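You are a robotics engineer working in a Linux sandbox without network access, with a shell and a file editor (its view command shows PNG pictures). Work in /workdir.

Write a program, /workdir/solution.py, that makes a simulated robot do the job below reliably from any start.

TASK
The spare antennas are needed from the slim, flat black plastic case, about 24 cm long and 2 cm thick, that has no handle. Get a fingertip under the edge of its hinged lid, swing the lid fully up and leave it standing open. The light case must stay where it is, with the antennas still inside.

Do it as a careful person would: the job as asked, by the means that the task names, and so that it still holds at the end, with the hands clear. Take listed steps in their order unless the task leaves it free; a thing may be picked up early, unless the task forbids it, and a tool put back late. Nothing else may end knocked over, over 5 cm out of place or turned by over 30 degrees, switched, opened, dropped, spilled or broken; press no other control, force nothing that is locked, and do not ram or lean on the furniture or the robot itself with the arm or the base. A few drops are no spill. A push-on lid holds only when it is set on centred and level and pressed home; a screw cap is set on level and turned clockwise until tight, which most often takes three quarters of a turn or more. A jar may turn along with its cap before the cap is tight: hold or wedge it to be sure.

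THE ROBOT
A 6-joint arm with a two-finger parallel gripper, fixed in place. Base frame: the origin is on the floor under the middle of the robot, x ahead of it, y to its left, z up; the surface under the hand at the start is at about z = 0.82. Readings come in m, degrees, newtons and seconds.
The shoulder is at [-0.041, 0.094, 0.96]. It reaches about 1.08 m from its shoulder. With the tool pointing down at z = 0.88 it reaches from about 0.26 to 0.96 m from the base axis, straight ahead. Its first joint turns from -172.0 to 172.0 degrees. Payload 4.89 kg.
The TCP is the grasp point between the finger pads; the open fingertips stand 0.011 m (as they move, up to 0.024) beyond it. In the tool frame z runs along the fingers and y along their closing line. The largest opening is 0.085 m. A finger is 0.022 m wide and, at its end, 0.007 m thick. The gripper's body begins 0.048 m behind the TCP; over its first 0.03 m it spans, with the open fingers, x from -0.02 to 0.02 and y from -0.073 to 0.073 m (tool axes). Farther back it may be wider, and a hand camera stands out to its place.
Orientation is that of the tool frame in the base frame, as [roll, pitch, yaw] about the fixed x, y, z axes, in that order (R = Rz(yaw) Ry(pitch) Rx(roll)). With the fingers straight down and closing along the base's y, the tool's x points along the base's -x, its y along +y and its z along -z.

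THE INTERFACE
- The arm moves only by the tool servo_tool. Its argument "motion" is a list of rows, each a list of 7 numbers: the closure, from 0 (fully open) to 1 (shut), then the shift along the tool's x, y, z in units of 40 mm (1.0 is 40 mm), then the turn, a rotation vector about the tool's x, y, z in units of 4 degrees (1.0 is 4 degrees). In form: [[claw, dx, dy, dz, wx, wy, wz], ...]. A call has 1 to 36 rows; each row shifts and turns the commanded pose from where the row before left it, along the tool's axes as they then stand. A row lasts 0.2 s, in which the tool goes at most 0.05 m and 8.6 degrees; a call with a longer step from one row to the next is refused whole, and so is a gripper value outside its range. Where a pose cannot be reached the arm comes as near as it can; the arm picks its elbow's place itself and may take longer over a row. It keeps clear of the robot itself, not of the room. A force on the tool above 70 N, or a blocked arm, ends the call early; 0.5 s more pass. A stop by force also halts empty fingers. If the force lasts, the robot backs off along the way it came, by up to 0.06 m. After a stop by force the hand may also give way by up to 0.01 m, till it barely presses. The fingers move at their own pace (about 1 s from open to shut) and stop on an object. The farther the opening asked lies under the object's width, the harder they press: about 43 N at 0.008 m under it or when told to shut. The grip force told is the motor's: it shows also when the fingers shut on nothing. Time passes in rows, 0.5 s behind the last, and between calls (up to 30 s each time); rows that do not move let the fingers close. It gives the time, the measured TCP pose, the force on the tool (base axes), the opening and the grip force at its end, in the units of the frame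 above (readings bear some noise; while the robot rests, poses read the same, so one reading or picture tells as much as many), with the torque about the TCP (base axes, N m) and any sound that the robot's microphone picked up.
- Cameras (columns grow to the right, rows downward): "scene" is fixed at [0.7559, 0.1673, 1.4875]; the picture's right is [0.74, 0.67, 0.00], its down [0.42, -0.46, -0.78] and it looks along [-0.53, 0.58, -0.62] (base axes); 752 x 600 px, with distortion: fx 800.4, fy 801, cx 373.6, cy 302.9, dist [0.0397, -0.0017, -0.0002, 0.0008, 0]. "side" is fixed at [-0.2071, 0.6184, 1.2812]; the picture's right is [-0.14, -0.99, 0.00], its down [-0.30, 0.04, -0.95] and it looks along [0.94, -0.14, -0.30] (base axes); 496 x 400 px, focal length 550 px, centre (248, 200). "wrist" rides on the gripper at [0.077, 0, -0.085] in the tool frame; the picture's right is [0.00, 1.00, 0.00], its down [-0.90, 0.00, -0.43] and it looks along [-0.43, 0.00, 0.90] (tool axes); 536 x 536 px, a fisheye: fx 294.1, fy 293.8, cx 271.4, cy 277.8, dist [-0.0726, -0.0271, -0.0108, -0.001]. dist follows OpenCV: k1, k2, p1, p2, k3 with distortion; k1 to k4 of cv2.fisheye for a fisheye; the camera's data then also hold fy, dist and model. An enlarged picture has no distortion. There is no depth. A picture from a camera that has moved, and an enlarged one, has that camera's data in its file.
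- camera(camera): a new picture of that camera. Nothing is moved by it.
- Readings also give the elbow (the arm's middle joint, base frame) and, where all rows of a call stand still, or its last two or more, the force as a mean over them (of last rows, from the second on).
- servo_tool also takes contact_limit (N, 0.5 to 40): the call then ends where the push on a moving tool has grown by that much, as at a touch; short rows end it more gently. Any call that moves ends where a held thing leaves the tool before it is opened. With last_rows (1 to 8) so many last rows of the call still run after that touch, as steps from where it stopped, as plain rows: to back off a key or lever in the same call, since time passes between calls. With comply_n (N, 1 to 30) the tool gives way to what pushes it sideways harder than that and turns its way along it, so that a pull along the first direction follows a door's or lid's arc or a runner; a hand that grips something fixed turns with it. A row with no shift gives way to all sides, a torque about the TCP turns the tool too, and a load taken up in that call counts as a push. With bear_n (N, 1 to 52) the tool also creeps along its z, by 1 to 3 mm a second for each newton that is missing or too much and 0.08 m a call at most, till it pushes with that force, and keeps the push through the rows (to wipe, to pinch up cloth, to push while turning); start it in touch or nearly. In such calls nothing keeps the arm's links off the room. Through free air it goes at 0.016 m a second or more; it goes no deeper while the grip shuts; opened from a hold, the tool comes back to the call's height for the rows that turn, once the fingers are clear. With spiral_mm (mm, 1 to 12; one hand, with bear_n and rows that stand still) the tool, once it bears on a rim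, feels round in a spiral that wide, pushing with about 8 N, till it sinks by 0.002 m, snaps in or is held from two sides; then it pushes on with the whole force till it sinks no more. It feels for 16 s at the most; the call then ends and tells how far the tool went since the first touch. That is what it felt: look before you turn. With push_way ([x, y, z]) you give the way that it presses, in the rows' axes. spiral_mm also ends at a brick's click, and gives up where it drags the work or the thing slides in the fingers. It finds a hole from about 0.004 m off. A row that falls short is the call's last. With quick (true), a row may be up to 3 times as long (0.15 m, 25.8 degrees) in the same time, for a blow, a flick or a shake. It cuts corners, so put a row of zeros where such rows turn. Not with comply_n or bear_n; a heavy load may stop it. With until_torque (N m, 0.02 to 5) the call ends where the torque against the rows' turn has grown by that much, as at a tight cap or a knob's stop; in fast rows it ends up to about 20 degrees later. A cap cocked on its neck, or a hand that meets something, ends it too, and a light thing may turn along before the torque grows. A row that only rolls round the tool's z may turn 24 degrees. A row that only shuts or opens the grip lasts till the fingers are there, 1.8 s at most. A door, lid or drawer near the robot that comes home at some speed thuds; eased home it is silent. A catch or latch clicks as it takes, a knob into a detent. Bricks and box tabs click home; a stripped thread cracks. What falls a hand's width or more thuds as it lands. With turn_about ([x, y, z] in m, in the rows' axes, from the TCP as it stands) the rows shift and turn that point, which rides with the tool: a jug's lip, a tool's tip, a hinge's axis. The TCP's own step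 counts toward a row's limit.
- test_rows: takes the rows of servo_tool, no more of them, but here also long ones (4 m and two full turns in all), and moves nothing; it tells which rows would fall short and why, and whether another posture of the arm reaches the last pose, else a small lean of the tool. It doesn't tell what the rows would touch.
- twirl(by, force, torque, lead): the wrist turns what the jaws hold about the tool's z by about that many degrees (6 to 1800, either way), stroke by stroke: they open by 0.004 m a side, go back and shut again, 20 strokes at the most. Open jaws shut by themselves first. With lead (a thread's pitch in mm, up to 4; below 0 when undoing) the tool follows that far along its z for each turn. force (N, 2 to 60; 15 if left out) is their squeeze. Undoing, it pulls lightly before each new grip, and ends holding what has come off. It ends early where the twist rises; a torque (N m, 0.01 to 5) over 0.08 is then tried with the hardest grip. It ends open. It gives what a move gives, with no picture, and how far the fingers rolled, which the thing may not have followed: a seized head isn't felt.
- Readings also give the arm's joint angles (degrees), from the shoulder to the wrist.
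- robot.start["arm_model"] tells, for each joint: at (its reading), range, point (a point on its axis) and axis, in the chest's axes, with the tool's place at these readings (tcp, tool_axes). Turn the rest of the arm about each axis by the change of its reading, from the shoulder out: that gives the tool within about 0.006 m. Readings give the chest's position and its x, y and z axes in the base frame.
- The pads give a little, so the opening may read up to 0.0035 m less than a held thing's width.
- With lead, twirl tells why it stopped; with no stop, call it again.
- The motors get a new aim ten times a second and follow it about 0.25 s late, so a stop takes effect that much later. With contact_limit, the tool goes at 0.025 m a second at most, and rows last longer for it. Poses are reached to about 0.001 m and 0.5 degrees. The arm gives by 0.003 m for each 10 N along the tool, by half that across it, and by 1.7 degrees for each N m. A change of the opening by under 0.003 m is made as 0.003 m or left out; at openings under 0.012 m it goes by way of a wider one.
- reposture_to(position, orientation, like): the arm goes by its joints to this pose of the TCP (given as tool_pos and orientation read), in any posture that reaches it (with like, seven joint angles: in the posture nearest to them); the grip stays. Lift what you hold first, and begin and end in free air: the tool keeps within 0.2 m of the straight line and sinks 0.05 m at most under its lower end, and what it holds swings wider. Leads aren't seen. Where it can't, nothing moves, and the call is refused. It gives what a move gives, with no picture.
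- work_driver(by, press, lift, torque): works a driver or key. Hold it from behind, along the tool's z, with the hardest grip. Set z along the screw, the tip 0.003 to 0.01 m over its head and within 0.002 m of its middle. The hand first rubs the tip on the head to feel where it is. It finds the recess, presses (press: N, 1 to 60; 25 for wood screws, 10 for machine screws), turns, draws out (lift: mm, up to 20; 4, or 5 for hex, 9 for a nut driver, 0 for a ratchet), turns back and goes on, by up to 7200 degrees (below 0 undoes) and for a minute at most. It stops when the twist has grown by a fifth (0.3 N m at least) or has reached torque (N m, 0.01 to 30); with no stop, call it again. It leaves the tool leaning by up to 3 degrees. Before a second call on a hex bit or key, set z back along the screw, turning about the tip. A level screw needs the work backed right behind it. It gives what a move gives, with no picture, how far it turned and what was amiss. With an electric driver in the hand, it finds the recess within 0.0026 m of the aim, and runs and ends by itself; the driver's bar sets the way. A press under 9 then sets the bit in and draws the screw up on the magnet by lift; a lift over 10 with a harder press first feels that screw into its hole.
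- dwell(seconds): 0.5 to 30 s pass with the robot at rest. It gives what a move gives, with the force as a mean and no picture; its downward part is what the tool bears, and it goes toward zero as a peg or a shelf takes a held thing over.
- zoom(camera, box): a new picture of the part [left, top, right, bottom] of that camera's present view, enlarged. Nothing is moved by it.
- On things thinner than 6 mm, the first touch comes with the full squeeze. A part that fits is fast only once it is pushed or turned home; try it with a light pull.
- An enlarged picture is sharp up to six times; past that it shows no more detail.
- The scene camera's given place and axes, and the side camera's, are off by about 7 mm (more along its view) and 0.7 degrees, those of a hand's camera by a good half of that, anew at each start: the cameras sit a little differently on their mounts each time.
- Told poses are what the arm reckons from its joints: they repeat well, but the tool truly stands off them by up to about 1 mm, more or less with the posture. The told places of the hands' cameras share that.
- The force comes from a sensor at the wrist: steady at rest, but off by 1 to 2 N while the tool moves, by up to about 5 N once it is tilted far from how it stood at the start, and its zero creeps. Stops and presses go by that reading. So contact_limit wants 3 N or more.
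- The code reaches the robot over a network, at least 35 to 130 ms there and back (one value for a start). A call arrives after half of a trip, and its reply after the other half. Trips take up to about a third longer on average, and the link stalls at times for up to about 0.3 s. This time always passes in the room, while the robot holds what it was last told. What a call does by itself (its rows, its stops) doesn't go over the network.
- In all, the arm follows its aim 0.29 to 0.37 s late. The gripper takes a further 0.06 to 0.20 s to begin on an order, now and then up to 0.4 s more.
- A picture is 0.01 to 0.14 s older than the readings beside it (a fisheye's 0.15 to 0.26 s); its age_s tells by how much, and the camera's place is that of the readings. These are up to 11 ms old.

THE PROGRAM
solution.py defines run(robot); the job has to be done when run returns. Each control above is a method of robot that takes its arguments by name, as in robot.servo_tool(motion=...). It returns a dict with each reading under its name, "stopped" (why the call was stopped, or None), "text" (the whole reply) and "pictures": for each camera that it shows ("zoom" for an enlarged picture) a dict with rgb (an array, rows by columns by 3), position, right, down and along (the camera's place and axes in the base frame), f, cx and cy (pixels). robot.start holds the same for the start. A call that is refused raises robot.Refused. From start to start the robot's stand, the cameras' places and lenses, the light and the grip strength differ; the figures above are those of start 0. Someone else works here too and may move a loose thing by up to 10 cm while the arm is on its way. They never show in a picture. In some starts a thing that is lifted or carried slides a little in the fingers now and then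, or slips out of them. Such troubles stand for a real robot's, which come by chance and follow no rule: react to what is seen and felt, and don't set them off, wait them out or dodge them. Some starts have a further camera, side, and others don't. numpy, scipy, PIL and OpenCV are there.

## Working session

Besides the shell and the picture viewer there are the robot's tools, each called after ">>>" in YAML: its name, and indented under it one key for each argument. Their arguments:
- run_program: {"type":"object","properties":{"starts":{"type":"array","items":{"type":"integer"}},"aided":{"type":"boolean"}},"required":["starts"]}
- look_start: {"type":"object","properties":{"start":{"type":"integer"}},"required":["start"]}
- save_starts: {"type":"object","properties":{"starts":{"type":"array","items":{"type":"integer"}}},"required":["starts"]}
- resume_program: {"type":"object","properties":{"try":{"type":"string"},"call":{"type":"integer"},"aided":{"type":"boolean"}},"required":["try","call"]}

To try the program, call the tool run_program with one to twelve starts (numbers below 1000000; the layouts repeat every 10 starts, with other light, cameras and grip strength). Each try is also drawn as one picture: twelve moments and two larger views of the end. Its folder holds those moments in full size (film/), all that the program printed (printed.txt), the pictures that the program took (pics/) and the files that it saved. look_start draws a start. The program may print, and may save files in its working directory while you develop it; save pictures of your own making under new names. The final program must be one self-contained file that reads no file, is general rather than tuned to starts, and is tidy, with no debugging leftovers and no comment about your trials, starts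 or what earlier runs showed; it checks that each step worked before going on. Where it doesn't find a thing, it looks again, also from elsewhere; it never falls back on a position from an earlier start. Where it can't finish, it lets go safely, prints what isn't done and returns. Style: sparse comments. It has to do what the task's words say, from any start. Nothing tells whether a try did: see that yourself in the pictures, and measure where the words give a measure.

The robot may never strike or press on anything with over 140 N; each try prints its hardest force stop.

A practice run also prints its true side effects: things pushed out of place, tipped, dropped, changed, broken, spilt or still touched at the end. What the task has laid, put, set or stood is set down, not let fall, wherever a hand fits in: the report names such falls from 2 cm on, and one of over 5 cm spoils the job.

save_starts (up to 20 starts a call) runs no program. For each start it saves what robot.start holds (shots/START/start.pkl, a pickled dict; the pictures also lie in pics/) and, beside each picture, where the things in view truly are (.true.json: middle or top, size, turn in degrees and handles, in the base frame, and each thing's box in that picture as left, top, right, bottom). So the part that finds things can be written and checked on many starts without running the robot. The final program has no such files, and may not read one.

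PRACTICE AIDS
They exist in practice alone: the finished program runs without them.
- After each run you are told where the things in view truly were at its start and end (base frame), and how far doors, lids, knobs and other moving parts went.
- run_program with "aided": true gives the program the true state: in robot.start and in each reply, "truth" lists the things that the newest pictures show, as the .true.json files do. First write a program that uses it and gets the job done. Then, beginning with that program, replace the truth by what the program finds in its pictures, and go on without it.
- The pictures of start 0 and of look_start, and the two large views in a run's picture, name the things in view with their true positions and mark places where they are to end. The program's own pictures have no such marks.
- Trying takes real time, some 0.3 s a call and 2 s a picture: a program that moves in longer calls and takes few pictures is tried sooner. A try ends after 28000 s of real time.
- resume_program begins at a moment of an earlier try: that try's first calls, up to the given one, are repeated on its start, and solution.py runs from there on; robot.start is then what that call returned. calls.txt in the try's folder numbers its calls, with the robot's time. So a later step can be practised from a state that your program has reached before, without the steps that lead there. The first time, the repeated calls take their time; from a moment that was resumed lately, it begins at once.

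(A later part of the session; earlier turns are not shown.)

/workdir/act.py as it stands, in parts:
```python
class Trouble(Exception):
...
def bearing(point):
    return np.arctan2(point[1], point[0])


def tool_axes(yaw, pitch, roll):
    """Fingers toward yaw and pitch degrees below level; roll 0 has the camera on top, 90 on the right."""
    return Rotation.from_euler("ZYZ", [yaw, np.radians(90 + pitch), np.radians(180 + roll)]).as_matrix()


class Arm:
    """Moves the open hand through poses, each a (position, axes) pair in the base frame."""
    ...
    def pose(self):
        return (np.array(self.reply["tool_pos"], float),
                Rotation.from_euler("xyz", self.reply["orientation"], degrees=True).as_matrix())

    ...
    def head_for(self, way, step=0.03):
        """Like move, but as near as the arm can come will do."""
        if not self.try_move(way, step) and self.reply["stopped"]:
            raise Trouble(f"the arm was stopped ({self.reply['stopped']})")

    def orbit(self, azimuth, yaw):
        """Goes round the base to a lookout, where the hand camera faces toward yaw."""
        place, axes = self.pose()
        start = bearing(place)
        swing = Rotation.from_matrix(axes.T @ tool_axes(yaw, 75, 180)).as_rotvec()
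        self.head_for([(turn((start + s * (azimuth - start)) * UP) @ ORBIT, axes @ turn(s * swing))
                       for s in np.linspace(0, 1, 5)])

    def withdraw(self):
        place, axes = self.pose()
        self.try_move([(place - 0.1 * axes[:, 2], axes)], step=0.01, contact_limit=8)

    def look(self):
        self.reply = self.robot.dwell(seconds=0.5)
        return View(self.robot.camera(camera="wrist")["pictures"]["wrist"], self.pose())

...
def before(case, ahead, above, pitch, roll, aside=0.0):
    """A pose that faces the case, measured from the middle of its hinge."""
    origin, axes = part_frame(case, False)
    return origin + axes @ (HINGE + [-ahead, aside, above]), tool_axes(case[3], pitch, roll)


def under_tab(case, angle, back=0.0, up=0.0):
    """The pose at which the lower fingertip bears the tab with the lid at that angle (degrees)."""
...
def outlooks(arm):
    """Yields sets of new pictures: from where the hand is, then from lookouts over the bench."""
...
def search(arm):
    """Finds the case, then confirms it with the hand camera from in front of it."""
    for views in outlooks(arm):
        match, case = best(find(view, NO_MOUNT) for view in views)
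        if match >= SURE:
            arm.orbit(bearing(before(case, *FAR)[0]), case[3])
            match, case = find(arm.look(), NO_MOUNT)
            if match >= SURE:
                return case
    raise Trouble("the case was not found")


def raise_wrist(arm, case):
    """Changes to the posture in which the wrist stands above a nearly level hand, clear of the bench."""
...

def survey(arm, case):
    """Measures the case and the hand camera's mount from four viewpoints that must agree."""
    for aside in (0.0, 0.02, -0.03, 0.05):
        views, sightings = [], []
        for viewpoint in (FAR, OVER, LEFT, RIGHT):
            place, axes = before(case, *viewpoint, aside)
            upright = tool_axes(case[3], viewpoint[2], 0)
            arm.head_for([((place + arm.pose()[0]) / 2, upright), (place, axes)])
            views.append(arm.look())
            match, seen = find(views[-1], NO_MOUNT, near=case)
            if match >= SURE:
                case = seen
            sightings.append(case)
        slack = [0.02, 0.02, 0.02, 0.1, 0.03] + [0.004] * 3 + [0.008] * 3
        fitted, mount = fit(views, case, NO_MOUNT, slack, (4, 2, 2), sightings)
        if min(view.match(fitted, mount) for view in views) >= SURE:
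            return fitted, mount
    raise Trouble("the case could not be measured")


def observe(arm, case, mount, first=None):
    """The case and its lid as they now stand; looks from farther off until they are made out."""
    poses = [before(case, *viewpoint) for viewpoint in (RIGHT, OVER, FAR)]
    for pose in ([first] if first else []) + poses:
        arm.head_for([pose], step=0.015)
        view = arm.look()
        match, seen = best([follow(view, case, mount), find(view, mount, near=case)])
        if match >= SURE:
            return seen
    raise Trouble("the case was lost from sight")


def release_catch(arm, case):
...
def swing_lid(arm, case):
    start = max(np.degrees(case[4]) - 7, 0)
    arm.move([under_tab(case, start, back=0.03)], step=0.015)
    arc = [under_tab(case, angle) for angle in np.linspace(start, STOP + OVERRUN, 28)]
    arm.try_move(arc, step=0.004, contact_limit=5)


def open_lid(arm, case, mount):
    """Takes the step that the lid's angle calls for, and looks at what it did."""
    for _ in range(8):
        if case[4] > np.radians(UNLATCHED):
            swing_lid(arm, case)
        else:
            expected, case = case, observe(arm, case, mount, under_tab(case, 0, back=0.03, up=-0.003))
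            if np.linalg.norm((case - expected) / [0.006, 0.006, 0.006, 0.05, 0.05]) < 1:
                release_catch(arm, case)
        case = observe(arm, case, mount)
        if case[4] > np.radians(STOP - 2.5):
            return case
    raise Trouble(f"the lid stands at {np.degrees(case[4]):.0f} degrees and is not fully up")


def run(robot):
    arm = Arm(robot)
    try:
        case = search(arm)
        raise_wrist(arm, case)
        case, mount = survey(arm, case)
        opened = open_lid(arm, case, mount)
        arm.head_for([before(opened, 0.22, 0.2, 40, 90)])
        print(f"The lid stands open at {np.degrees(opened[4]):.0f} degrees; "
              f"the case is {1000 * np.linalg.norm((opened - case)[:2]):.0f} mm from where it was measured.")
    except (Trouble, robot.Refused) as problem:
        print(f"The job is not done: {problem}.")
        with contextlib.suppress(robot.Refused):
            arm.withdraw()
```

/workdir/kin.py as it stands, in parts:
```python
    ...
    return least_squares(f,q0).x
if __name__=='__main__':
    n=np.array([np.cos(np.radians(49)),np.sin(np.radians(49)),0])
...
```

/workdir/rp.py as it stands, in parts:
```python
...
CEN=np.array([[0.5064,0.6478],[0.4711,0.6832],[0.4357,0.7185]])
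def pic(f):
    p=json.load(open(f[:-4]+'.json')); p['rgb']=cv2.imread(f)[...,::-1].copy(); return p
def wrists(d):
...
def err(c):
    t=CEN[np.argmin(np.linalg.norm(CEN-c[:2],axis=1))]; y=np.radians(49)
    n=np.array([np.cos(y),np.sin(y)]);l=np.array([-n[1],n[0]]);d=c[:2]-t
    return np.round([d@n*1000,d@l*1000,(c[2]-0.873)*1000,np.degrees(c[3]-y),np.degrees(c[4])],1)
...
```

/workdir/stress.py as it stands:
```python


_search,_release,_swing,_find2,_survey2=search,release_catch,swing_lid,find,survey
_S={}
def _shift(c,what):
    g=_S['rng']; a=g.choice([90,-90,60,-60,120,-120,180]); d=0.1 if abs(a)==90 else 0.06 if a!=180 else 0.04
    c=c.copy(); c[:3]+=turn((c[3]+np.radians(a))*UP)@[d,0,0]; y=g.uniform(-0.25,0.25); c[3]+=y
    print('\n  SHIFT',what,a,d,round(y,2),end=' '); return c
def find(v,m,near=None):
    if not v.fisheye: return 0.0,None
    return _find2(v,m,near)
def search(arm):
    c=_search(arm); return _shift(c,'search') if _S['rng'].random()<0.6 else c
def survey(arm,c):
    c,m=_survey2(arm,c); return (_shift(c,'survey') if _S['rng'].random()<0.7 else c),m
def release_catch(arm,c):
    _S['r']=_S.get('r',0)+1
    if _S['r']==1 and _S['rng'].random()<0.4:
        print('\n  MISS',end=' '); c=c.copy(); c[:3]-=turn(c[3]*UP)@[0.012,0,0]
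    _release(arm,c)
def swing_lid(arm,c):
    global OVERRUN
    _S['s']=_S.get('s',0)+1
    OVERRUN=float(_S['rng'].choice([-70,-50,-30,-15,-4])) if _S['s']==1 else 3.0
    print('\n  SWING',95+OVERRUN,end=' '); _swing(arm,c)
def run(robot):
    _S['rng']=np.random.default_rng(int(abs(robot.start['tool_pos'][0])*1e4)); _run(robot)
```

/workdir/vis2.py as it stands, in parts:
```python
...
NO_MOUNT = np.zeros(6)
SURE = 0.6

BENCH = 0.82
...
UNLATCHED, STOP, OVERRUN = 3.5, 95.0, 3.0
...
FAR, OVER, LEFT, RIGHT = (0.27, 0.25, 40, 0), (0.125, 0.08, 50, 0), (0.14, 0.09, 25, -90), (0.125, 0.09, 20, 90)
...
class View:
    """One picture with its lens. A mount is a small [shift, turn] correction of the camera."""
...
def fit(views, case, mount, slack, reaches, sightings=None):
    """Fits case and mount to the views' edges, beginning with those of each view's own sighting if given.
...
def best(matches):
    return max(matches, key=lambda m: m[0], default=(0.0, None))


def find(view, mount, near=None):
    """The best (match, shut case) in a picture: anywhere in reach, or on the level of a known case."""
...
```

View /workdir/v/m.png

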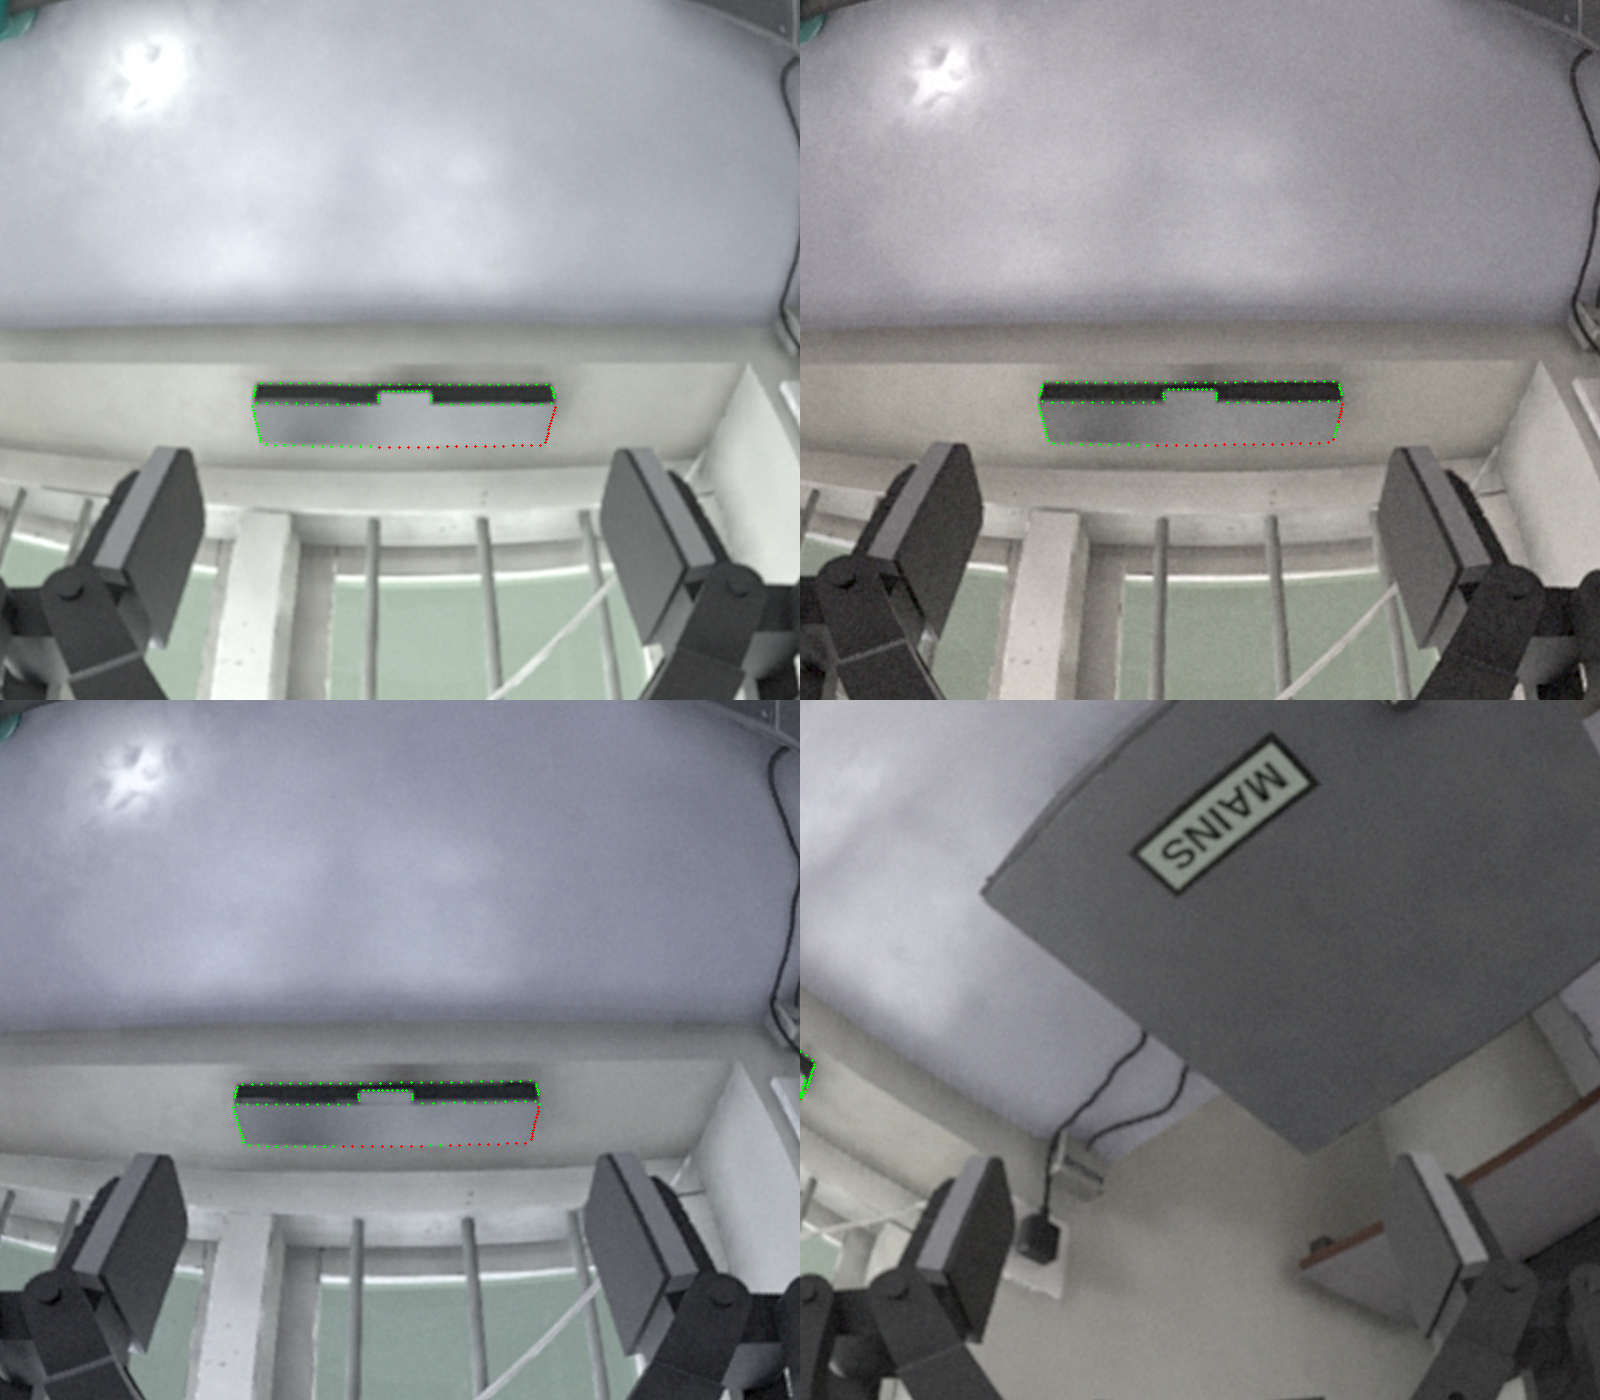

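```bash
cd /workdir && python3 - <<'EOF'
s=open('vis2.py').read()
s=s.replace('SURE = 0.6\n','SURE, FAIR = 0.6, 0.42  # matches that identify the case, and that confirm it near a known place\n')
open('vis2.py','w').write(s)
a=open('act.py').read()
a=a.replace('''            match, case = find(arm.look(), NO_MOUNT)
            if match >= SURE:
                return case
''','''            view = arm.look()
            match, seen = best([find(view, NO_MOUNT), find(view, NO_MOUNT, near=case)])
            if match >= FAIR and np.linalg.norm((seen - case)[:3]) < 0.2:
                return seen
''')
a=a.replace(a[a.index('def survey('):a.index('def observe(')],'''def survey(arm, case):
    """Measures the case and the hand camera's mount from four viewpoints that must agree."""
    slack = [0.02, 0.02, 0.02, 0.1, 0.03] + [0.004] * 3 + [0.008] * 3
    for aside in (0.0, 0.025, -0.025, 0.05, -0.05):
        views, sightings = [], []
        for ahead, above, pitch, roll in (FAR, OVER, LEFT, RIGHT):
            place, axes = before(case, ahead, above, pitch, roll, aside)
            arm.head_for([((place + arm.pose()[0]) / 2, tool_axes(case[3], pitch, 0)), (place, axes)])
            view = arm.look()
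            match, seen = find(view, NO_MOUNT, near=case)
            if match < FAIR:
                break
            case = seen
            views.append(view)
            sightings.append(seen)
        else:
            fitted, mount = fit(views, case, NO_MOUNT, slack, (4, 2, 2), sightings)
            matches = [view.match(fitted, mount) for view in views]
            if min(matches) >= FAIR and np.mean(matches) >= SURE:
                return fitted, mount
    raise Trouble("the case could not be measured")


''')
a=a.replace(a[a.index('def open_lid('):],'''def open_lid(arm, case, mount):
    """Takes the step that the lid's angle calls for and looks at what it did, until the lid is up."""
    home = case
    for _ in range(7):
        if case[4] > np.radians(UNLATCHED):
            swing_lid(arm, case)
        else:
            home = observe(arm, case, mount, first=under_tab(case, 0, back=0.03, up=-0.003))
            if np.linalg.norm((home - case) / [0.006, 0.006, 0.006, 0.05, 0.05]) < 1:
                release_catch(arm, home)
            case = home
        case = observe(arm, case, mount)
        if case[4] > np.radians(STOP - 2.5):
            return case, np.linalg.norm((case - home)[:2])
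    raise Trouble(f"the lid stands at {np.degrees(case[4]):.0f} degrees and is not fully up")


def run(robot):
    arm = Arm(robot)
    try:
        case = search(arm)
        raise_wrist(arm, case)
        case, mount = survey(arm, case)
        case, shift = open_lid(arm, case, mount)
        arm.head_for([before(case, 0.22, 0.2, 40, 90)])
        if shift > 0.02:
            raise Trouble(f"the lid is up, but the case has moved by {1000 * shift:.0f} mm")
        print(f"The lid stands open at {np.degrees(case[4]):.0f} degrees; the case moved {1000 * shift:.0f} mm.")
    except (Trouble, robot.Refused) as problem:
        print(f"The job is not done: {problem}.")
        with contextlib.suppress(robot.Refused):
            arm.withdraw()
''')
open('act.py','w').write(a)
EOF
cat vis2.py act.py > solution.py; python3 -c "import solution"; python3 -m pyflakes solution.py 2>/dev/null; awk 'length>118' solution.py; sed -n 1,45p solution.py; sed -n '/^class Trouble/,$p' solution.py
```

```text
"""Opens the antenna case: a fingertip goes under the lid's tab and follows the hinge's arc."""
import contextlib
import itertools

import cv2
import numpy as np
from scipy.ndimage import map_coordinates
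from scipy.optimize import least_squares
from scipy.spatial.transform import Rotation

UP = np.array([0.0, 0.0, 1.0])

# Case frame: origin under its middle, x toward the hinge, z up.
# A case's state is [x, y, z, yaw, lid angle], in metres and radians.
LENGTH, WIDTH, WALL, LID = 0.24, 0.05, 0.02, 0.003
TAB_WIDE, TAB_OUT = 0.04, 0.014
HINGE = np.array([WIDTH / 2, 0.0, WALL + LID / 2])
PARTS = [
    ((-WIDTH / 2, -LENGTH / 2, 0.0), (WIDTH / 2, LENGTH / 2, WALL), False),
    ((-WIDTH / 2, -LENGTH / 2, WALL), (WIDTH / 2, LENGTH / 2, WALL + LID), True),
    ((-WIDTH / 2 - TAB_OUT, -TAB_WIDE / 2, WALL), (-WIDTH / 2, TAB_WIDE / 2, WALL + LID), True),
]
HEIGHTS = (0.76, 1.02)
BLACK, GLOSSY, BACKGROUND = 0, 1, 2
FIXED_MOUNT = [0] * 6
NO_MOUNT = np.zeros(6)
SURE, FAIR = 0.6, 0.42  # matches that identify the case, and that confirm it near a known place

BENCH = 0.82
ORBIT = np.array([0.57, 0.0, 1.15])  # above the things on the bench and clear of the robot's own body
FINGERTIP = np.array([0.0, 0.0425, 0.011])
PITCH, BITE = 20.0, 0.008
UNLATCHED, STOP, OVERRUN = 3.5, 95.0, 3.0
# Viewpoints: metres ahead of and above the hinge, then the hand's pitch and roll in degrees.
FAR, OVER, LEFT, RIGHT = (0.27, 0.25, 40, 0), (0.125, 0.08, 50, 0), (0.14, 0.09, 25, -90), (0.125, 0.09, 20, 90)

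# The open gripper in the tool frame, as boxes that hide things from its camera.
GRIPPER = [
    ((-0.014, 0.038, -0.03), (0.014, 0.058, 0.015)),
    ((-0.014, -0.058, -0.03), (0.014, -0.038, 0.015)),
    ((-0.021, 0.022, -0.06), (0.021, 0.078, -0.026)),
    ((-0.021, -0.078, -0.06), (0.021, -0.022, -0.026)),
    ((-0.03, -0.078, -0.12), (0.03, 0.078, -0.055)),
]

class Trouble(Exception):
    pass


def bearing(point):
    return np.arctan2(point[1], point[0])


def tool_axes(yaw, pitch, roll):
    """Fingers toward yaw and pitch degrees below level; roll 0 has the camera on top, 90 on the right."""
    return Rotation.from_euler("ZYZ", [yaw, np.radians(90 + pitch), np.radians(180 + roll)]).as_matrix()


class Arm:
    """Moves the open hand through poses, each a (position, axes) pair in the base frame."""

    def __init__(self, robot):
        self.robot = robot
        self.reply = robot.start

    def pose(self):
        return (np.array(self.reply["tool_pos"], float),
                Rotation.from_euler("xyz", self.reply["orientation"], degrees=True).as_matrix())

    def rows(self, way, step):
        place, axes = self.pose()
        for goal, goal_axes in way:
            swing = Rotation.from_matrix(axes.T @ goal_axes).as_rotvec()
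            count = int(np.ceil(max(np.linalg.norm(goal - place) / step, np.linalg.norm(swing) / 0.12, 1)))
            for _ in range(count):
                yield [0.0, *(axes.T @ (goal - place) / count / 0.04).tolist(),
                       *(np.degrees(swing) / count / 4).tolist()]
                axes = axes @ turn(swing / count)
            place = goal

    def try_move(self, way, step=0.03, **limits):
        """True if the hand came to the last pose without being stopped."""
        rows = list(self.rows(way, step))
        for first in range(0, len(rows), 36):
            self.reply = self.robot.servo_tool(motion=rows[first:first + 36], **limits)
            if self.reply["stopped"]:
                return False
        (place, axes), (goal, goal_axes) = self.pose(), way[-1]
        return np.linalg.norm(place - goal) < 0.008 and Rotation.from_matrix(axes.T @ goal_axes).magnitude() < 0.06

    def move(self, way, step=0.03):
        if not self.try_move(way, step):
            raise Trouble(f"the arm could not finish a move ({self.reply['stopped'] or 'it fell short'})")

    def head_for(self, way, step=0.03):
        """Like move, but as near as the arm can come will do."""
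        if not self.try_move(way, step) and self.reply["stopped"]:
            raise Trouble(f"the arm was stopped ({self.reply['stopped']})")

    def orbit(self, azimuth, yaw):
        """Goes round the base to a lookout, where the hand camera faces toward yaw."""
        place, axes = self.pose()
        start = bearing(place)
        swing = Rotation.from_matrix(axes.T @ tool_axes(yaw, 75, 180)).as_rotvec()
        self.head_for([(turn((start + s * (azimuth - start)) * UP) @ ORBIT, axes @ turn(s * swing))
                       for s in np.linspace(0, 1, 5)])

    def withdraw(self):
        place, axes = self.pose()
        self.try_move([(place - 0.1 * axes[:, 2], axes)], step=0.01, contact_limit=8)

    def look(self):
        self.reply = self.robot.dwell(seconds=0.5)
        return View(self.robot.camera(camera="wrist")["pictures"]["wrist"], self.pose())

    def fixed_views(self):
        names = [name for name in self.robot.start["pictures"] if name != "wrist"]
        return [View(self.robot.camera(camera=name)["pictures"][name]) for name in names]


def before(case, ahead, above, pitch, roll, aside=0.0):
    """A pose that faces the case, measured from the middle of its hinge."""
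    origin, axes = part_frame(case, False)
    return origin + axes @ (HINGE + [-ahead, aside, above]), tool_axes(case[3], pitch, roll)


def under_tab(case, angle, back=0.0, up=0.0):
    """The pose at which the lower fingertip bears the tab with the lid at that angle (degrees)."""
    origin, frame = part_frame(np.r_[case[:4], np.radians(angle)], True)
    axes = tool_axes(case[3], PITCH, 90)
    rim = origin + frame @ [-WIDTH / 2 - TAB_OUT + 0.001, 0.0, WALL]
    tip = rim + BITE * (axes[:, 2] if angle < PITCH else frame[:, 0])
    return tip + turn(case[3] * UP) @ [-back, 0.0, up] - axes @ FINGERTIP, axes


def outlooks(arm):
    """Yields sets of new pictures: from where the hand is, then from lookouts over the bench."""
    yield [arm.look()] + arm.fixed_views()
    scene = arm.robot.start["pictures"]["scene"]
    eye, along = np.array(scene["position"]), np.array(scene["along"])
    aim = bearing(eye + along * (BENCH - eye[2]) / along[2])
    for azimuth in (aim, bearing(arm.robot.start["tool_pos"])):
        for glance in np.radians([0, 45, -45]):
            arm.orbit(azimuth, azimuth + glance)
            yield [arm.look()] + arm.fixed_views()


def search(arm):
    """Finds the case, then confirms it with the hand camera from in front of it."""
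    for views in outlooks(arm):
        match, case = best(find(view, NO_MOUNT) for view in views)
        if match >= SURE:
            arm.orbit(bearing(before(case, *FAR)[0]), case[3])
            view = arm.look()
            match, seen = best([find(view, NO_MOUNT), find(view, NO_MOUNT, near=case)])
            if match >= FAIR and np.linalg.norm((seen - case)[:3]) < 0.2:
                return seen
    raise Trouble("the case was not found")


def raise_wrist(arm, case):
    """Changes to the posture in which the wrist stands above a nearly level hand, clear of the bench."""
    for shift in np.radians([0, -8, 8]):
        arm.orbit(bearing(before(case, *FAR)[0]) + shift, case[3])
        like = [float(q) for q in arm.reply["joint angles"]]
        like[4:] = like[4] - 180, -like[5], 0.0
        orientation = Rotation.from_matrix(tool_axes(case[3], 40, 0)).as_euler("xyz", degrees=True)
        try:
            arm.reply = arm.robot.reposture_to(position=arm.pose()[0].tolist(),
                                               orientation=orientation.tolist(), like=like)
        except arm.robot.Refused:
            continue
        if arm.reply["stopped"]:
            break
        if arm.reply["joint angles"][5] < 0:
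            return
    raise Trouble("the wrist could not be turned over")


def survey(arm, case):
    """Measures the case and the hand camera's mount from four viewpoints that must agree."""
    slack = [0.02, 0.02, 0.02, 0.1, 0.03] + [0.004] * 3 + [0.008] * 3
    for aside in (0.0, 0.025, -0.025, 0.05, -0.05):
        views, sightings = [], []
        for ahead, above, pitch, roll in (FAR, OVER, LEFT, RIGHT):
            place, axes = before(case, ahead, above, pitch, roll, aside)
            arm.head_for([((place + arm.pose()[0]) / 2, tool_axes(case[3], pitch, 0)), (place, axes)])
            view = arm.look()
            match, seen = find(view, NO_MOUNT, near=case)
            if match < FAIR:
                break
            case = seen
            views.append(view)
            sightings.append(seen)
        else:
            fitted, mount = fit(views, case, NO_MOUNT, slack, (4, 2, 2), sightings)
            matches = [view.match(fitted, mount) for view in views]
            if min(matches) >= FAIR and np.mean(matches) >= SURE:
                return fitted, mount
    raise Trouble("the case could not be measured")


def observe(arm, case, mount, first=None):
    """The case and its lid as they now stand; looks from farther off until they are made out."""
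    poses = [before(case, *viewpoint) for viewpoint in (RIGHT, OVER, FAR)]
    for pose in ([first] if first else []) + poses:
        arm.head_for([pose], step=0.015)
        view = arm.look()
        match, seen = best([follow(view, case, mount), find(view, mount, near=case)])
        if match >= SURE:
            return seen
    raise Trouble("the case was lost from sight")


def release_catch(arm, case):
    arm.move([under_tab(case, 0, back=0.03, up=-0.003)], step=0.015)
    if arm.try_move([under_tab(case, 0, up=-0.003)], step=0.005, contact_limit=4):
        # A slight pull toward the robot keeps the light case from tipping with its lid.
        arm.move([under_tab(case, 0, back=0.002, up=0.008)], step=0.001)
        arm.move([under_tab(case, 0, back=0.008, up=-0.002)], step=0.003)
    arm.move([under_tab(case, 0, back=0.02, up=-0.002)], step=0.005)


def swing_lid(arm, case):
    start = max(np.degrees(case[4]) - 7, 0)
    arm.move([under_tab(case, start, back=0.03)], step=0.015)
    arc = [under_tab(case, angle) for angle in np.linspace(start, STOP + OVERRUN, 28)]
    arm.try_move(arc, step=0.004, contact_limit=5)


def open_lid(arm, case, mount):
    """Takes the step that the lid's angle calls for and looks at what it did, until the lid is up."""
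    home = case
    for _ in range(7):
        if case[4] > np.radians(UNLATCHED):
            swing_lid(arm, case)
        else:
            home = observe(arm, case, mount, first=under_tab(case, 0, back=0.03, up=-0.003))
            if np.linalg.norm((home - case) / [0.006, 0.006, 0.006, 0.05, 0.05]) < 1:
                release_catch(arm, home)
            case = home
        case = observe(arm, case, mount)
        if case[4] > np.radians(STOP - 2.5):
            return case, np.linalg.norm((case - home)[:2])
    raise Trouble(f"the lid stands at {np.degrees(case[4]):.0f} degrees and is not fully up")


def run(robot):
    arm = Arm(robot)
    try:
        case = search(arm)
        raise_wrist(arm, case)
        case, mount = survey(arm, case)
        case, shift = open_lid(arm, case, mount)
        arm.head_for([before(case, 0.22, 0.2, 40, 90)])
        if shift > 0.02:
            raise Trouble(f"the lid is up, but the case has moved by {1000 * shift:.0f} mm")
        print(f"The lid stands open at {np.degrees(case[4]):.0f} degrees; the case moved {1000 * shift:.0f} mm.")
    except (Trouble, robot.Refused) as problem:
        print(f"The job is not done: {problem}.")
        with contextlib.suppress(robot.Refused):
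            arm.withdraw()
```

>>> run_program:
  starts: [2000,2001,2002,2003,2004,2005,2006,2007,2008,2009,2010,2011]

```text
start 2000: the program ran to its end; ended at 66 s after 38 calls; force stops 0; side effects: none; picture: runs/017_start2000/film.png
truly, at the start (base frame, m): antenna case lid middle [0.506, 0.647, 0.895], turned to -0.0 degrees (shut 0.0, open 95.0); inverter test button middle [-0.021, 0.403, 0.995], slid to -0.0 (shut 0.0, open 0.004); inverter middle [-0.035, 0.488, 0.905], turned 45.0 degrees; inverter cord middle [0.124, 0.741, 0.839]; inverter output lead middle [0.063, 0.758, 0.826]
truly, at the end (base frame, m): antenna case lid middle [0.526, 0.67, 0.921], turned to 95.0 degrees (shut 0.0, open 95.0); video antenna middle [0.55, 0.614, 0.883], turned 139.0 degrees; antenna case middle [0.509, 0.65, 0.883], turned 49.0 degrees; video antenna middle [0.467, 0.686, 0.883], turned 139.0 degrees; inverter plug middle [0.186, 0.85, 0.95], turned -45.0 degrees; inverter test button middle [-0.021, 0.403, 0.995], slid to -0.0 (shut 0.0, open 0.004); dust blower middle [0.426, 0.181, 0.924], turned -143.0 degrees; inverter cord middle [0.124, 0.741, 0.839]
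truly, parts that move: antenna case lid turns from 0 (shut) to 95 (open) degrees: -0 at the start, -0 to 95 on the way, 95 at the end; inverter test button slides from 0 (shut) to 4 (open) mm: -0 at the start, -0 to -0 on the way, -0 at the end
The lid stands open at 95 degrees; the case moved 4 mm.

start 2001: the program ran to its end; ended at 68 s after 38 calls; force stops 0; side effects: none; picture: runs/017_start2001/film.png
truly, at the start (base frame, m): antenna case lid middle [0.435, 0.717, 0.895], turned to -0.0 degrees (shut 0.0, open 95.0); inverter test button middle [-0.092, 0.474, 0.995], slid to -0.0 (shut 0.0, open 0.004); inverter middle [-0.106, 0.559, 0.905], turned 45.0 degrees
truly, at the end (base frame, m): antenna case lid middle [0.454, 0.74, 0.921], turned to 95.0 degrees (shut 0.0, open 95.0); video antenna middle [0.478, 0.684, 0.883], turned 139.0 degrees; antenna case middle [0.437, 0.72, 0.883], turned 49.0 degrees; video antenna middle [0.395, 0.756, 0.883], turned 139.0 degrees; inverter plug middle [0.115, 0.921, 0.95], turned -45.0 degrees; inverter test button middle [-0.092, 0.474, 0.995], slid to -0.0 (shut 0.0, open 0.004); dust blower middle [0.356, 0.252, 0.924], turned -143.0 degrees; inverter cord middle [0.053, 0.812, 0.839]; dust blower power switch middle [0.366, 0.159, 0.958], turned to -0.0 degrees (shut 0.0, open 50.0)
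truly, parts that move: antenna case lid turns from 0 (shut) to 95 (open) degrees: -0 at the start, -0 to 95 on the way, 95 at the end; inverter test button slides from 0 (shut) to 4 (open) mm: -0 at the start, -0 to -0 on the way, -0 at the end; dust blower power switch turns from 0 (shut) to 50 (open) degrees: -0 at the start, -0 to -0 on the way, -0 at the end
The lid stands open at 95 degrees; the case moved 3 mm.

start 2002: the program ran to its end; ended at 65 s after 38 calls; force stops 0; side effects: none; picture: runs/017_start2002/film.png
truly, at the start (base frame, m): antenna case lid middle [0.47, 0.682, 0.895], turned to -0.0 degrees (shut 0.0, open 95.0); inverter test button middle [-0.057, 0.438, 0.995], slid to -0.0 (shut 0.0, open 0.004); inverter middle [-0.071, 0.523, 0.905], turned 45.0 degrees; dust blower power switch middle [0.401, 0.124, 0.958], turned to -0.0 degrees (shut 0.0, open 50.0); dust blower middle [0.391, 0.216, 0.924], turned -143.0 degrees
truly, at the end (base frame, m): antenna case lid middle [0.489, 0.705, 0.921], turned to 95.0 degrees (shut 0.0, open 95.0); video antenna middle [0.513, 0.648, 0.883], turned 139.0 degrees; antenna case middle [0.471, 0.684, 0.883], turned 49.0 degrees; video antenna middle [0.43, 0.72, 0.883], turned 139.0 degrees; inverter plug middle [0.15, 0.885, 0.95], turned -45.0 degrees; inverter test button middle [-0.057, 0.438, 0.995], slid to -0.0 (shut 0.0, open 0.004); dust blower middle [0.391, 0.216, 0.924], turned -143.0 degrees; inverter cord middle [0.088, 0.777, 0.839]; dust blower power switch middle [0.401, 0.124, 0.958], turned to -0.0 degrees (shut 0.0, open 50.0)
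truly, parts that move: antenna case lid turns from 0 (shut) to 95 (open) degrees: -0 at the start, -0 to 95 on the way, 95 at the end; inverter test button slides from 0 (shut) to 4 (open) mm: -0 at the start, -0 to -0 on the way, -0 at the end; dust blower power switch turns from 0 (shut) to 50 (open) degrees: -0 at the start, -0 to -0 on the way, -0 at the end
The lid stands open at 95 degrees; the case moved 1 mm.

start 2003: the program ran to its end; ended at 64 s after 38 calls; force stops 0; side effects: none; picture: runs/017_start2003/film.png
truly, at the start (base frame, m): antenna case lid middle [0.506, 0.647, 0.895], turned to -0.0 degrees (shut 0.0, open 95.0); inverter test button middle [-0.021, 0.403, 0.995], slid to -0.0 (shut 0.0, open 0.004); inverter middle [-0.035, 0.488, 0.905], turned 45.0 degrees; inverter plug middle [0.186, 0.85, 0.95], turned -45.0 degrees; inverter cord middle [0.124, 0.741, 0.839]; inverter output lead middle [0.063, 0.758, 0.826]; antenna case middle [0.506, 0.648, 0.883], turned 49.0 degrees
truly, at the end (base frame, m): antenna case lid middle [0.525, 0.671, 0.921], turned to 95.0 degrees (shut 0.0, open 95.0); video antenna middle [0.549, 0.614, 0.883], turned 139.0 degrees; antenna case middle [0.508, 0.65, 0.883], turned 49.0 degrees; video antenna middle [0.466, 0.686, 0.883], turned 139.0 degrees; inverter plug middle [0.186, 0.85, 0.95], turned -45.0 degrees; dust blower middle [0.426, 0.181, 0.924], turned -143.0 degrees; inverter cord middle [0.124, 0.741, 0.839]
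truly, parts that move: antenna case lid turns from 0 (shut) to 95 (open) degrees: -0 at the start, -0 to 95 on the way, 95 at the end; inverter test button slides from 0 (shut) to 4 (open) mm: -0 at the start, -0 to -0 on the way, -0 at the end; dust blower power switch turns from 0 (shut) to 50 (open) degrees: -0 at the start, -0 to -0 on the way, -0 at the end
The lid stands open at 94 degrees; the case moved 3 mm.

start 2004: the program ran to its end; ended at 68 s after 38 calls; force stops 0; side effects: none; picture: runs/017_start2004/film.png
truly, at the start (base frame, m): antenna case lid middle [0.435, 0.717, 0.895], turned to -0.0 degrees (shut 0.0, open 95.0); dust blower middle [0.356, 0.252, 0.924], turned -143.0 degrees; dust blower power switch middle [0.366, 0.159, 0.958], turned to -0.0 degrees (shut 0.0, open 50.0); dust blower cord middle [0.687, 0.254, 0.832]; antenna case middle [0.436, 0.718, 0.883], turned 49.0 degrees
truly, at the end (base frame, m): antenna case lid middle [0.456, 0.741, 0.921], turned to 95.0 degrees (shut 0.0, open 95.0); video antenna middle [0.479, 0.684, 0.883], turned 139.0 degrees; antenna case middle [0.438, 0.72, 0.883], turned 49.0 degrees; video antenna middle [0.396, 0.757, 0.883], turned 139.0 degrees; inverter plug middle [0.115, 0.921, 0.95], turned -45.0 degrees; inverter test button middle [-0.092, 0.474, 0.995], slid to -0.0 (shut 0.0, open 0.004); dust blower middle [0.356, 0.252, 0.924], turned -143.0 degrees; inverter cord middle [0.053, 0.812, 0.839]; dust blower power switch middle [0.366, 0.159, 0.958], turned to -0.0 degrees (shut 0.0, open 50.0)
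truly, parts that move: antenna case lid turns from 0 (shut) to 95 (open) degrees: -0 at the start, -0 to 95 on the way, 95 at the end; dust blower power switch turns from 0 (shut) to 50 (open) degrees: -0 at the start, -0 to -0 on the way, -0 at the end; inverter test button slides from 0 (shut) to 4 (open) mm: -0 at the start, -0 to -0 on the way, -0 at the end
The lid stands open at 95 degrees; the case moved 4 mm.

start 2005: the program ran to its end; ended at 68 s after 38 calls; force stops 0; side effects: none; picture: runs/017_start2005/film.png
truly, at the start (base frame, m): antenna case lid middle [0.47, 0.682, 0.895], turned to -0.0 degrees (shut 0.0, open 95.0); inverter test button middle [-0.057, 0.438, 0.995], slid to -0.0 (shut 0.0, open 0.004); inverter middle [-0.071, 0.523, 0.905], turned 45.0 degrees; antenna case middle [0.471, 0.683, 0.883], turned 49.0 degrees; dust blower power switch middle [0.401, 0.124, 0.958], turned to -0.0 degrees (shut 0.0, open 50.0)
truly, at the end (base frame, m): antenna case lid middle [0.49, 0.705, 0.921], turned to 95.0 degrees (shut 0.0, open 95.0); video antenna middle [0.514, 0.648, 0.883], turned 139.0 degrees; antenna case middle [0.472, 0.684, 0.883], turned 49.0 degrees; video antenna middle [0.43, 0.72, 0.883], turned 139.0 degrees; inverter plug middle [0.15, 0.885, 0.95], turned -45.0 degrees; inverter test button middle [-0.057, 0.438, 0.995], slid to -0.0 (shut 0.0, open 0.004); dust blower middle [0.391, 0.216, 0.924], turned -143.0 degrees; inverter cord middle [0.088, 0.777, 0.839]; dust blower power switch middle [0.401, 0.124, 0.958], turned to -0.0 degrees (shut 0.0, open 50.0)
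truly, parts that move: antenna case lid turns from 0 (shut) to 95 (open) degrees: -0 at the start, -0 to 95 on the way, 95 at the end; inverter test button slides from 0 (shut) to 4 (open) mm: -0 at the start, -0 to -0 on the way, -0 at the end; dust blower power switch turns from 0 (shut) to 50 (open) degrees: -0 at the start, -0 to -0 on the way, -0 at the end
The lid stands open at 94 degrees; the case moved 2 mm.

start 2006: the program ran to its end; ended at 67 s after 38 calls; force stops 0; side effects: none; picture: runs/017_start2006/film.png
truly, at the start (base frame, m): antenna case lid middle [0.506, 0.647, 0.895], turned to -0.0 degrees (shut 0.0, open 95.0); antenna case middle [0.506, 0.648, 0.883], turned 49.0 degrees; inverter middle [-0.035, 0.488, 0.905], turned 45.0 degrees; dust blower power switch middle [0.437, 0.088, 0.958], turned to -0.0 degrees (shut 0.0, open 50.0); dust blower middle [0.426, 0.181, 0.924], turned -143.0 degrees; inverter plug middle [0.186, 0.85, 0.95], turned -45.0 degrees; inverter cord middle [0.124, 0.741, 0.839]
truly, at the end (base frame, m): antenna case lid middle [0.526, 0.671, 0.921], turned to 95.0 degrees (shut 0.0, open 95.0); video antenna middle [0.55, 0.614, 0.883], turned 139.0 degrees; antenna case middle [0.508, 0.65, 0.883], turned 49.0 degrees; video antenna middle [0.467, 0.686, 0.883], turned 139.0 degrees; inverter plug middle [0.186, 0.85, 0.95], turned -45.0 degrees; dust blower middle [0.426, 0.181, 0.924], turned -143.0 degrees; inverter cord middle [0.124, 0.741, 0.839]
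truly, parts that move: antenna case lid turns from 0 (shut) to 95 (open) degrees: -0 at the start, -0 to 95 on the way, 95 at the end; dust blower power switch turns from 0 (shut) to 50 (open) degrees: -0 at the start, -0 to -0 on the way, -0 at the end
The lid stands open at 94 degrees; the case moved 4 mm.

start 2007: the program ran to its end; ended at 63 s after 38 calls; force stops 0; side effects: none; picture: runs/017_start2007/film.png
truly, at the start (base frame, m): antenna case lid middle [0.435, 0.717, 0.895], turned to -0.0 degrees (shut 0.0, open 95.0); antenna case middle [0.436, 0.718, 0.883], turned 49.0 degrees; dust blower power switch middle [0.366, 0.159, 0.958], turned to -0.0 degrees (shut 0.0, open 50.0); dust blower middle [0.356, 0.252, 0.924], turned -143.0 degrees
truly, at the end (base frame, m): antenna case lid middle [0.454, 0.739, 0.921], turned to 95.0 degrees (shut 0.0, open 95.0); video antenna middle [0.478, 0.683, 0.883], turned 139.0 degrees; antenna case middle [0.436, 0.719, 0.883], turned 49.0 degrees; video antenna middle [0.395, 0.755, 0.883], turned 139.0 degrees; inverter plug middle [0.115, 0.921, 0.95], turned -45.0 degrees; dust blower middle [0.356, 0.252, 0.924], turned -143.0 degrees; inverter cord middle [0.053, 0.812, 0.839]
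truly, parts that move: antenna case lid turns from 0 (shut) to 95 (open) degrees: -0 at the start, -0 to 95 on the way, 95 at the end; dust blower power switch turns from 0 (shut) to 50 (open) degrees: -0 at the start, -0 to -0 on the way, -0 at the end
The lid stands open at 95 degrees; the case moved 2 mm.

start 2008: the program ran to its end; ended at 66 s after 38 calls; force stops 0; side effects: none; picture: runs/017_start2008/film.png
truly, at the start (base frame, m): antenna case lid middle [0.47, 0.682, 0.895], turned to -0.0 degrees (shut 0.0, open 95.0); dust blower middle [0.391, 0.216, 0.924], turned -143.0 degrees; dust blower power switch middle [0.401, 0.124, 0.958], turned to -0.0 degrees (shut 0.0, open 50.0); dust blower cord middle [0.723, 0.218, 0.832]; dust blower plug middle [0.887, 0.25, 0.93], turned -45.0 degrees; antenna case middle [0.471, 0.683, 0.883], turned 49.0 degrees
truly, at the end (base frame, m): antenna case lid middle [0.49, 0.705, 0.921], turned to 95.0 degrees (shut 0.0, open 95.0); video antenna middle [0.514, 0.649, 0.883], turned 139.0 degrees; antenna case middle [0.472, 0.685, 0.883], turned 49.0 degrees; video antenna middle [0.431, 0.721, 0.883], turned 139.0 degrees; inverter plug middle [0.15, 0.885, 0.95], turned -45.0 degrees; inverter test button middle [-0.057, 0.438, 0.995], slid to -0.0 (shut 0.0, open 0.004); dust blower middle [0.391, 0.216, 0.924], turned -143.0 degrees; inverter cord middle [0.088, 0.777, 0.839]; dust blower power switch middle [0.401, 0.124, 0.958], turned to -0.0 degrees (shut 0.0, open 50.0)
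truly, parts that move: antenna case lid turns from 0 (shut) to 95 (open) degrees: -0 at the start, -0 to 95 on the way, 95 at the end; dust blower power switch turns from 0 (shut) to 50 (open) degrees: -0 at the start, -0 to -0 on the way, -0 at the end; inverter test button slides from 0 (shut) to 4 (open) mm: -0 at the start, -0 to -0 on the way, -0 at the end
The lid stands open at 94 degrees; the case moved 3 mm.

start 2009: the program ran to its end; ended at 65 s after 38 calls; force stops 0; side effects: none; picture: runs/017_start2009/film.png
truly, at the start (base frame, m): antenna case lid middle [0.505, 0.647, 0.895], turned to -0.0 degrees (shut 0.0, open 95.0); inverter middle [-0.035, 0.488, 0.905], turned 45.0 degrees; dust blower power switch middle [0.437, 0.089, 0.958], turned to -0.0 degrees (shut 0.0, open 50.0); dust blower middle [0.426, 0.181, 0.924], turned -143.0 degrees; antenna case middle [0.506, 0.648, 0.883], turned 49.0 degrees
truly, at the end (base frame, m): antenna case lid middle [0.526, 0.669, 0.921], turned to 95.0 degrees (shut 0.0, open 95.0); video antenna middle [0.549, 0.613, 0.883], turned 139.0 degrees; antenna case middle [0.508, 0.649, 0.883], turned 49.0 degrees; video antenna middle [0.466, 0.685, 0.883], turned 139.0 degrees; inverter plug middle [0.185, 0.85, 0.95], turned -45.0 degrees; dust blower middle [0.426, 0.181, 0.924], turned -143.0 degrees; inverter cord middle [0.124, 0.741, 0.839]; dust blower power switch middle [0.437, 0.089, 0.958], turned to -0.0 degrees (shut 0.0, open 50.0)
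truly, parts that move: antenna case lid turns from 0 (shut) to 95 (open) degrees: -0 at the start, -0 to 95 on the way, 95 at the end; dust blower power switch turns from 0 (shut) to 50 (open) degrees: -0 at the start, -0 to -0 on the way, -0 at the end
The lid stands open at 94 degrees; the case moved 2 mm.

start 2010: the program ran to its end; ended at 65 s after 38 calls; force stops 0; side effects: none; picture: runs/017_start2010/film.png
truly, at the start (base frame, m): antenna case lid middle [0.506, 0.647, 0.895], turned to -0.0 degrees (shut 0.0, open 95.0); dust blower power switch middle [0.437, 0.088, 0.958], turned to -0.0 degrees (shut 0.0, open 50.0); dust blower middle [0.426, 0.181, 0.924], turned -143.0 degrees; dust blower cord middle [0.758, 0.183, 0.832]
truly, at the end (base frame, m): antenna case lid middle [0.525, 0.67, 0.921], turned to 95.0 degrees (shut 0.0, open 95.0); video antenna middle [0.549, 0.613, 0.883], turned 139.0 degrees; antenna case middle [0.507, 0.649, 0.883], turned 49.0 degrees; video antenna middle [0.466, 0.685, 0.883], turned 139.0 degrees; inverter plug middle [0.186, 0.85, 0.95], turned -45.0 degrees; dust blower middle [0.426, 0.181, 0.924], turned -143.0 degrees; inverter cord middle [0.124, 0.741, 0.839]; dust blower power switch middle [0.437, 0.088, 0.958], turned to -0.0 degrees (shut 0.0, open 50.0)
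truly, parts that move: antenna case lid turns from 0 (shut) to 95 (open) degrees: -0 at the start, -0 to 95 on the way, 95 at the end; dust blower power switch turns from 0 (shut) to 50 (open) degrees: -0 at the start, -0 to -0 on the way, -0 at the end
The lid stands open at 95 degrees; the case moved 2 mm.

start 2011: the program ran to its end; ended at 68 s after 38 calls; force stops 0; side effects: none; picture: runs/017_start2011/film.png
truly, at the start (base frame, m): antenna case lid middle [0.435, 0.717, 0.895], turned to -0.0 degrees (shut 0.0, open 95.0); inverter test button middle [-0.092, 0.474, 0.995], slid to -0.0 (shut 0.0, open 0.004); inverter middle [-0.106, 0.559, 0.905], turned 45.0 degrees; dust blower power switch middle [0.366, 0.159, 0.958], turned to -0.0 degrees (shut 0.0, open 50.0)
truly, at the end (base frame, m): antenna case lid middle [0.455, 0.741, 0.921], turned to 95.0 degrees (shut 0.0, open 95.0); video antenna middle [0.479, 0.684, 0.883], turned 139.0 degrees; antenna case middle [0.437, 0.72, 0.883], turned 49.0 degrees; video antenna middle [0.396, 0.756, 0.883], turned 139.0 degrees; inverter plug middle [0.115, 0.921, 0.95], turned -45.0 degrees; dust blower middle [0.356, 0.252, 0.924], turned -143.0 degrees; inverter cord middle [0.053, 0.812, 0.839]; dust blower power switch middle [0.366, 0.159, 0.958], turned to -0.0 degrees (shut 0.0, open 50.0)
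truly, parts that move: antenna case lid turns from 0 (shut) to 95 (open) degrees: -0 at the start, -0 to 95 on the way, 95 at the end; inverter test button slides from 0 (shut) to 4 (open) mm: -0 at the start, -0 to -0 on the way, -0 at the end; dust blower power switch turns from 0 (shut) to 50 (open) degrees: -0 at the start, -0 to -0 on the way, -0 at the end
The lid stands open at 94 degrees; the case moved 3 mm.
```

```bash
cd /workdir && cat > t10.py <<'EOF'
from rp import *
from multiprocessing import Pool
import os
Z=np.zeros(6)
def allc(v):
    out=[]; b=S.best
    S.best=lambda ms:out.extend(ms) or (0,None)
    S.find(v,Z); S.best=b
    t=[(m,c) for m,c in out if np.linalg.norm(CEN-c[:2],axis=1).min()<0.13]
    f=[(m,c) for m,c in out if np.linalg.norm(CEN-c[:2],axis=1).min()>=0.13]
    return b(t),b(f)
def job(d):
    r=[]
    for k in ('scene','side'):
        f=f'{d}/pics/000_{k}.png'
        if os.path.exists(f): r.append((d,k,*allc(S.View(pic(f)))))
    for v in wrists(d)[:4]: r.append((d,'w'+v.name,*allc(v)))
    return r
if __name__=='__main__':
    ds=sorted(glob.glob('runs/01[0-7]_*'))+sorted(glob.glob('shots/*'))
    R=sum(Pool(os.cpu_count()).map(job,ds),[])
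    print(len(R),'no side',[d for d in ds if not os.path.exists(d+'/pics/000_side.png')])
    for r in sorted(R,key=lambda r:-r[3][0])[:10]: print(r[0],r[1],'false',round(r[3][0],2),r[3][1],'true',round(r[2][0],2))
    print('bad near',sorted([(round(r[2][0],2),r[0],r[1],err(r[2][1]).tolist()) for r in R if r[2][1] is not None and r[2][0]>0.42 and (np.abs(err(r[2][1]))>[45,45,35,5,9]).any()])[-8:])
EOF
OMP_NUM_THREADS=1 python3 t10.py
```

```text
481 no side []
shots/800037 side false 0.55 [0.67 0.17 0.99 0.79 0.  ] true 0.95
shots/18 side false 0.54 [0.82 0.09 0.8  5.51 0.  ] true 0.34
shots/13 side false 0.54 [0.74 0.1  0.99 0.8  0.  ] true 0.94
runs/016_start129 w007 false 0.53 [ 0.85 -0.01  0.96  0.78  0.  ] true 0.91
shots/19 side false 0.51 [ 0.6  -0.39  0.8   0.37  0.  ] true 0.91
runs/016_start121 w008 false 0.5 [-0.45  0.75  0.96  0.77  0.  ] true 0.83
shots/7 side false 0.5 [-0.55  0.83  0.93  1.1   0.  ] true 0.81
runs/010_start103 side false 0.5 [0.86 0.05 0.8  5.53 0.  ] true 0.93
runs/011_start109 side false 0.5 [-0.76  0.75  0.83  2.37  0.  ] true 0.78
runs/010_start103 w003 false 0.49 [ 0.67 -0.39  0.9   0.84  0.  ] true 0.92
bad near []
```

```bash
cd /workdir && python3 - <<'EOF'
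s=open('vis2.py').read()
old=s[s.index('HEIGHTS = '):s.index('# The open gripper')]
new='''HEIGHTS = (0.76, 1.02)
BLACK, GLOSSY, BACKGROUND = 0, 1, 2
NO_MOUNT = np.zeros(6)
FIXED_MOUNT = [0] * 6
SURE, FAIR = 0.6, 0.42  # matches that identify the case, and that confirm it near a known place

BENCH = 0.82
ORBIT = np.array([0.57, 0.0, 1.15])  # above the things on the bench and clear of the robot's own body
FINGERTIP = np.array([0.0, 0.0425, 0.011])  # inner edge of the lower fingertip, in the tool frame
PITCH = 20.0  # a steeper finger tips the case instead of lifting its lid
BITE = 0.008
UNLATCHED, STOP = 3.5, 95.0
LAG = 3.0  # degrees by which the lid trails the fingertip

# Viewpoints: metres ahead of and above the hinge, then the hand's pitch and roll in degrees.
FAR = (0.27, 0.25, 40, 0)
OVER = (0.125, 0.08, 50, 0)
LEFT = (0.14, 0.09, 25, -90)
RIGHT = (0.125, 0.09, 20, 90)

'''
open('vis2.py','w').write(s.replace(old,new))
a=open('act.py').read()
a=a.replace('STOP + OVERRUN','STOP + LAG')
old=a[a.index('def search('):a.index('def raise_wrist')]
new='''def search(arm):
    """Finds the case, then confirms it with the hand camera from in front of it."""
    for views in outlooks(arm):
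        sighted, case = best(find(view, NO_MOUNT) for view in views)
        if sighted < SURE:
            continue
        arm.orbit(bearing(before(case, *FAR)[0]), case[3])
        view = arm.look()
        match, seen = best([find(view, NO_MOUNT), find(view, NO_MOUNT, near=case)])
        if match >= max(FAIR, 2 * SURE - sighted) and np.linalg.norm((seen - case)[:3]) < 0.2:
            return seen
    raise Trouble("the case was not found")


'''
open('act.py','w').write(a.replace(old,new))
EOF
sed -i 's/OVERRUN/LAG/g' stress.py; cat vis2.py act.py > solution.py; python3 -c "import solution"; wc solution.py; grep -n "open(\|truth\|pickle" solution.py
```

```text
  515  2980 23526 solution.py
```

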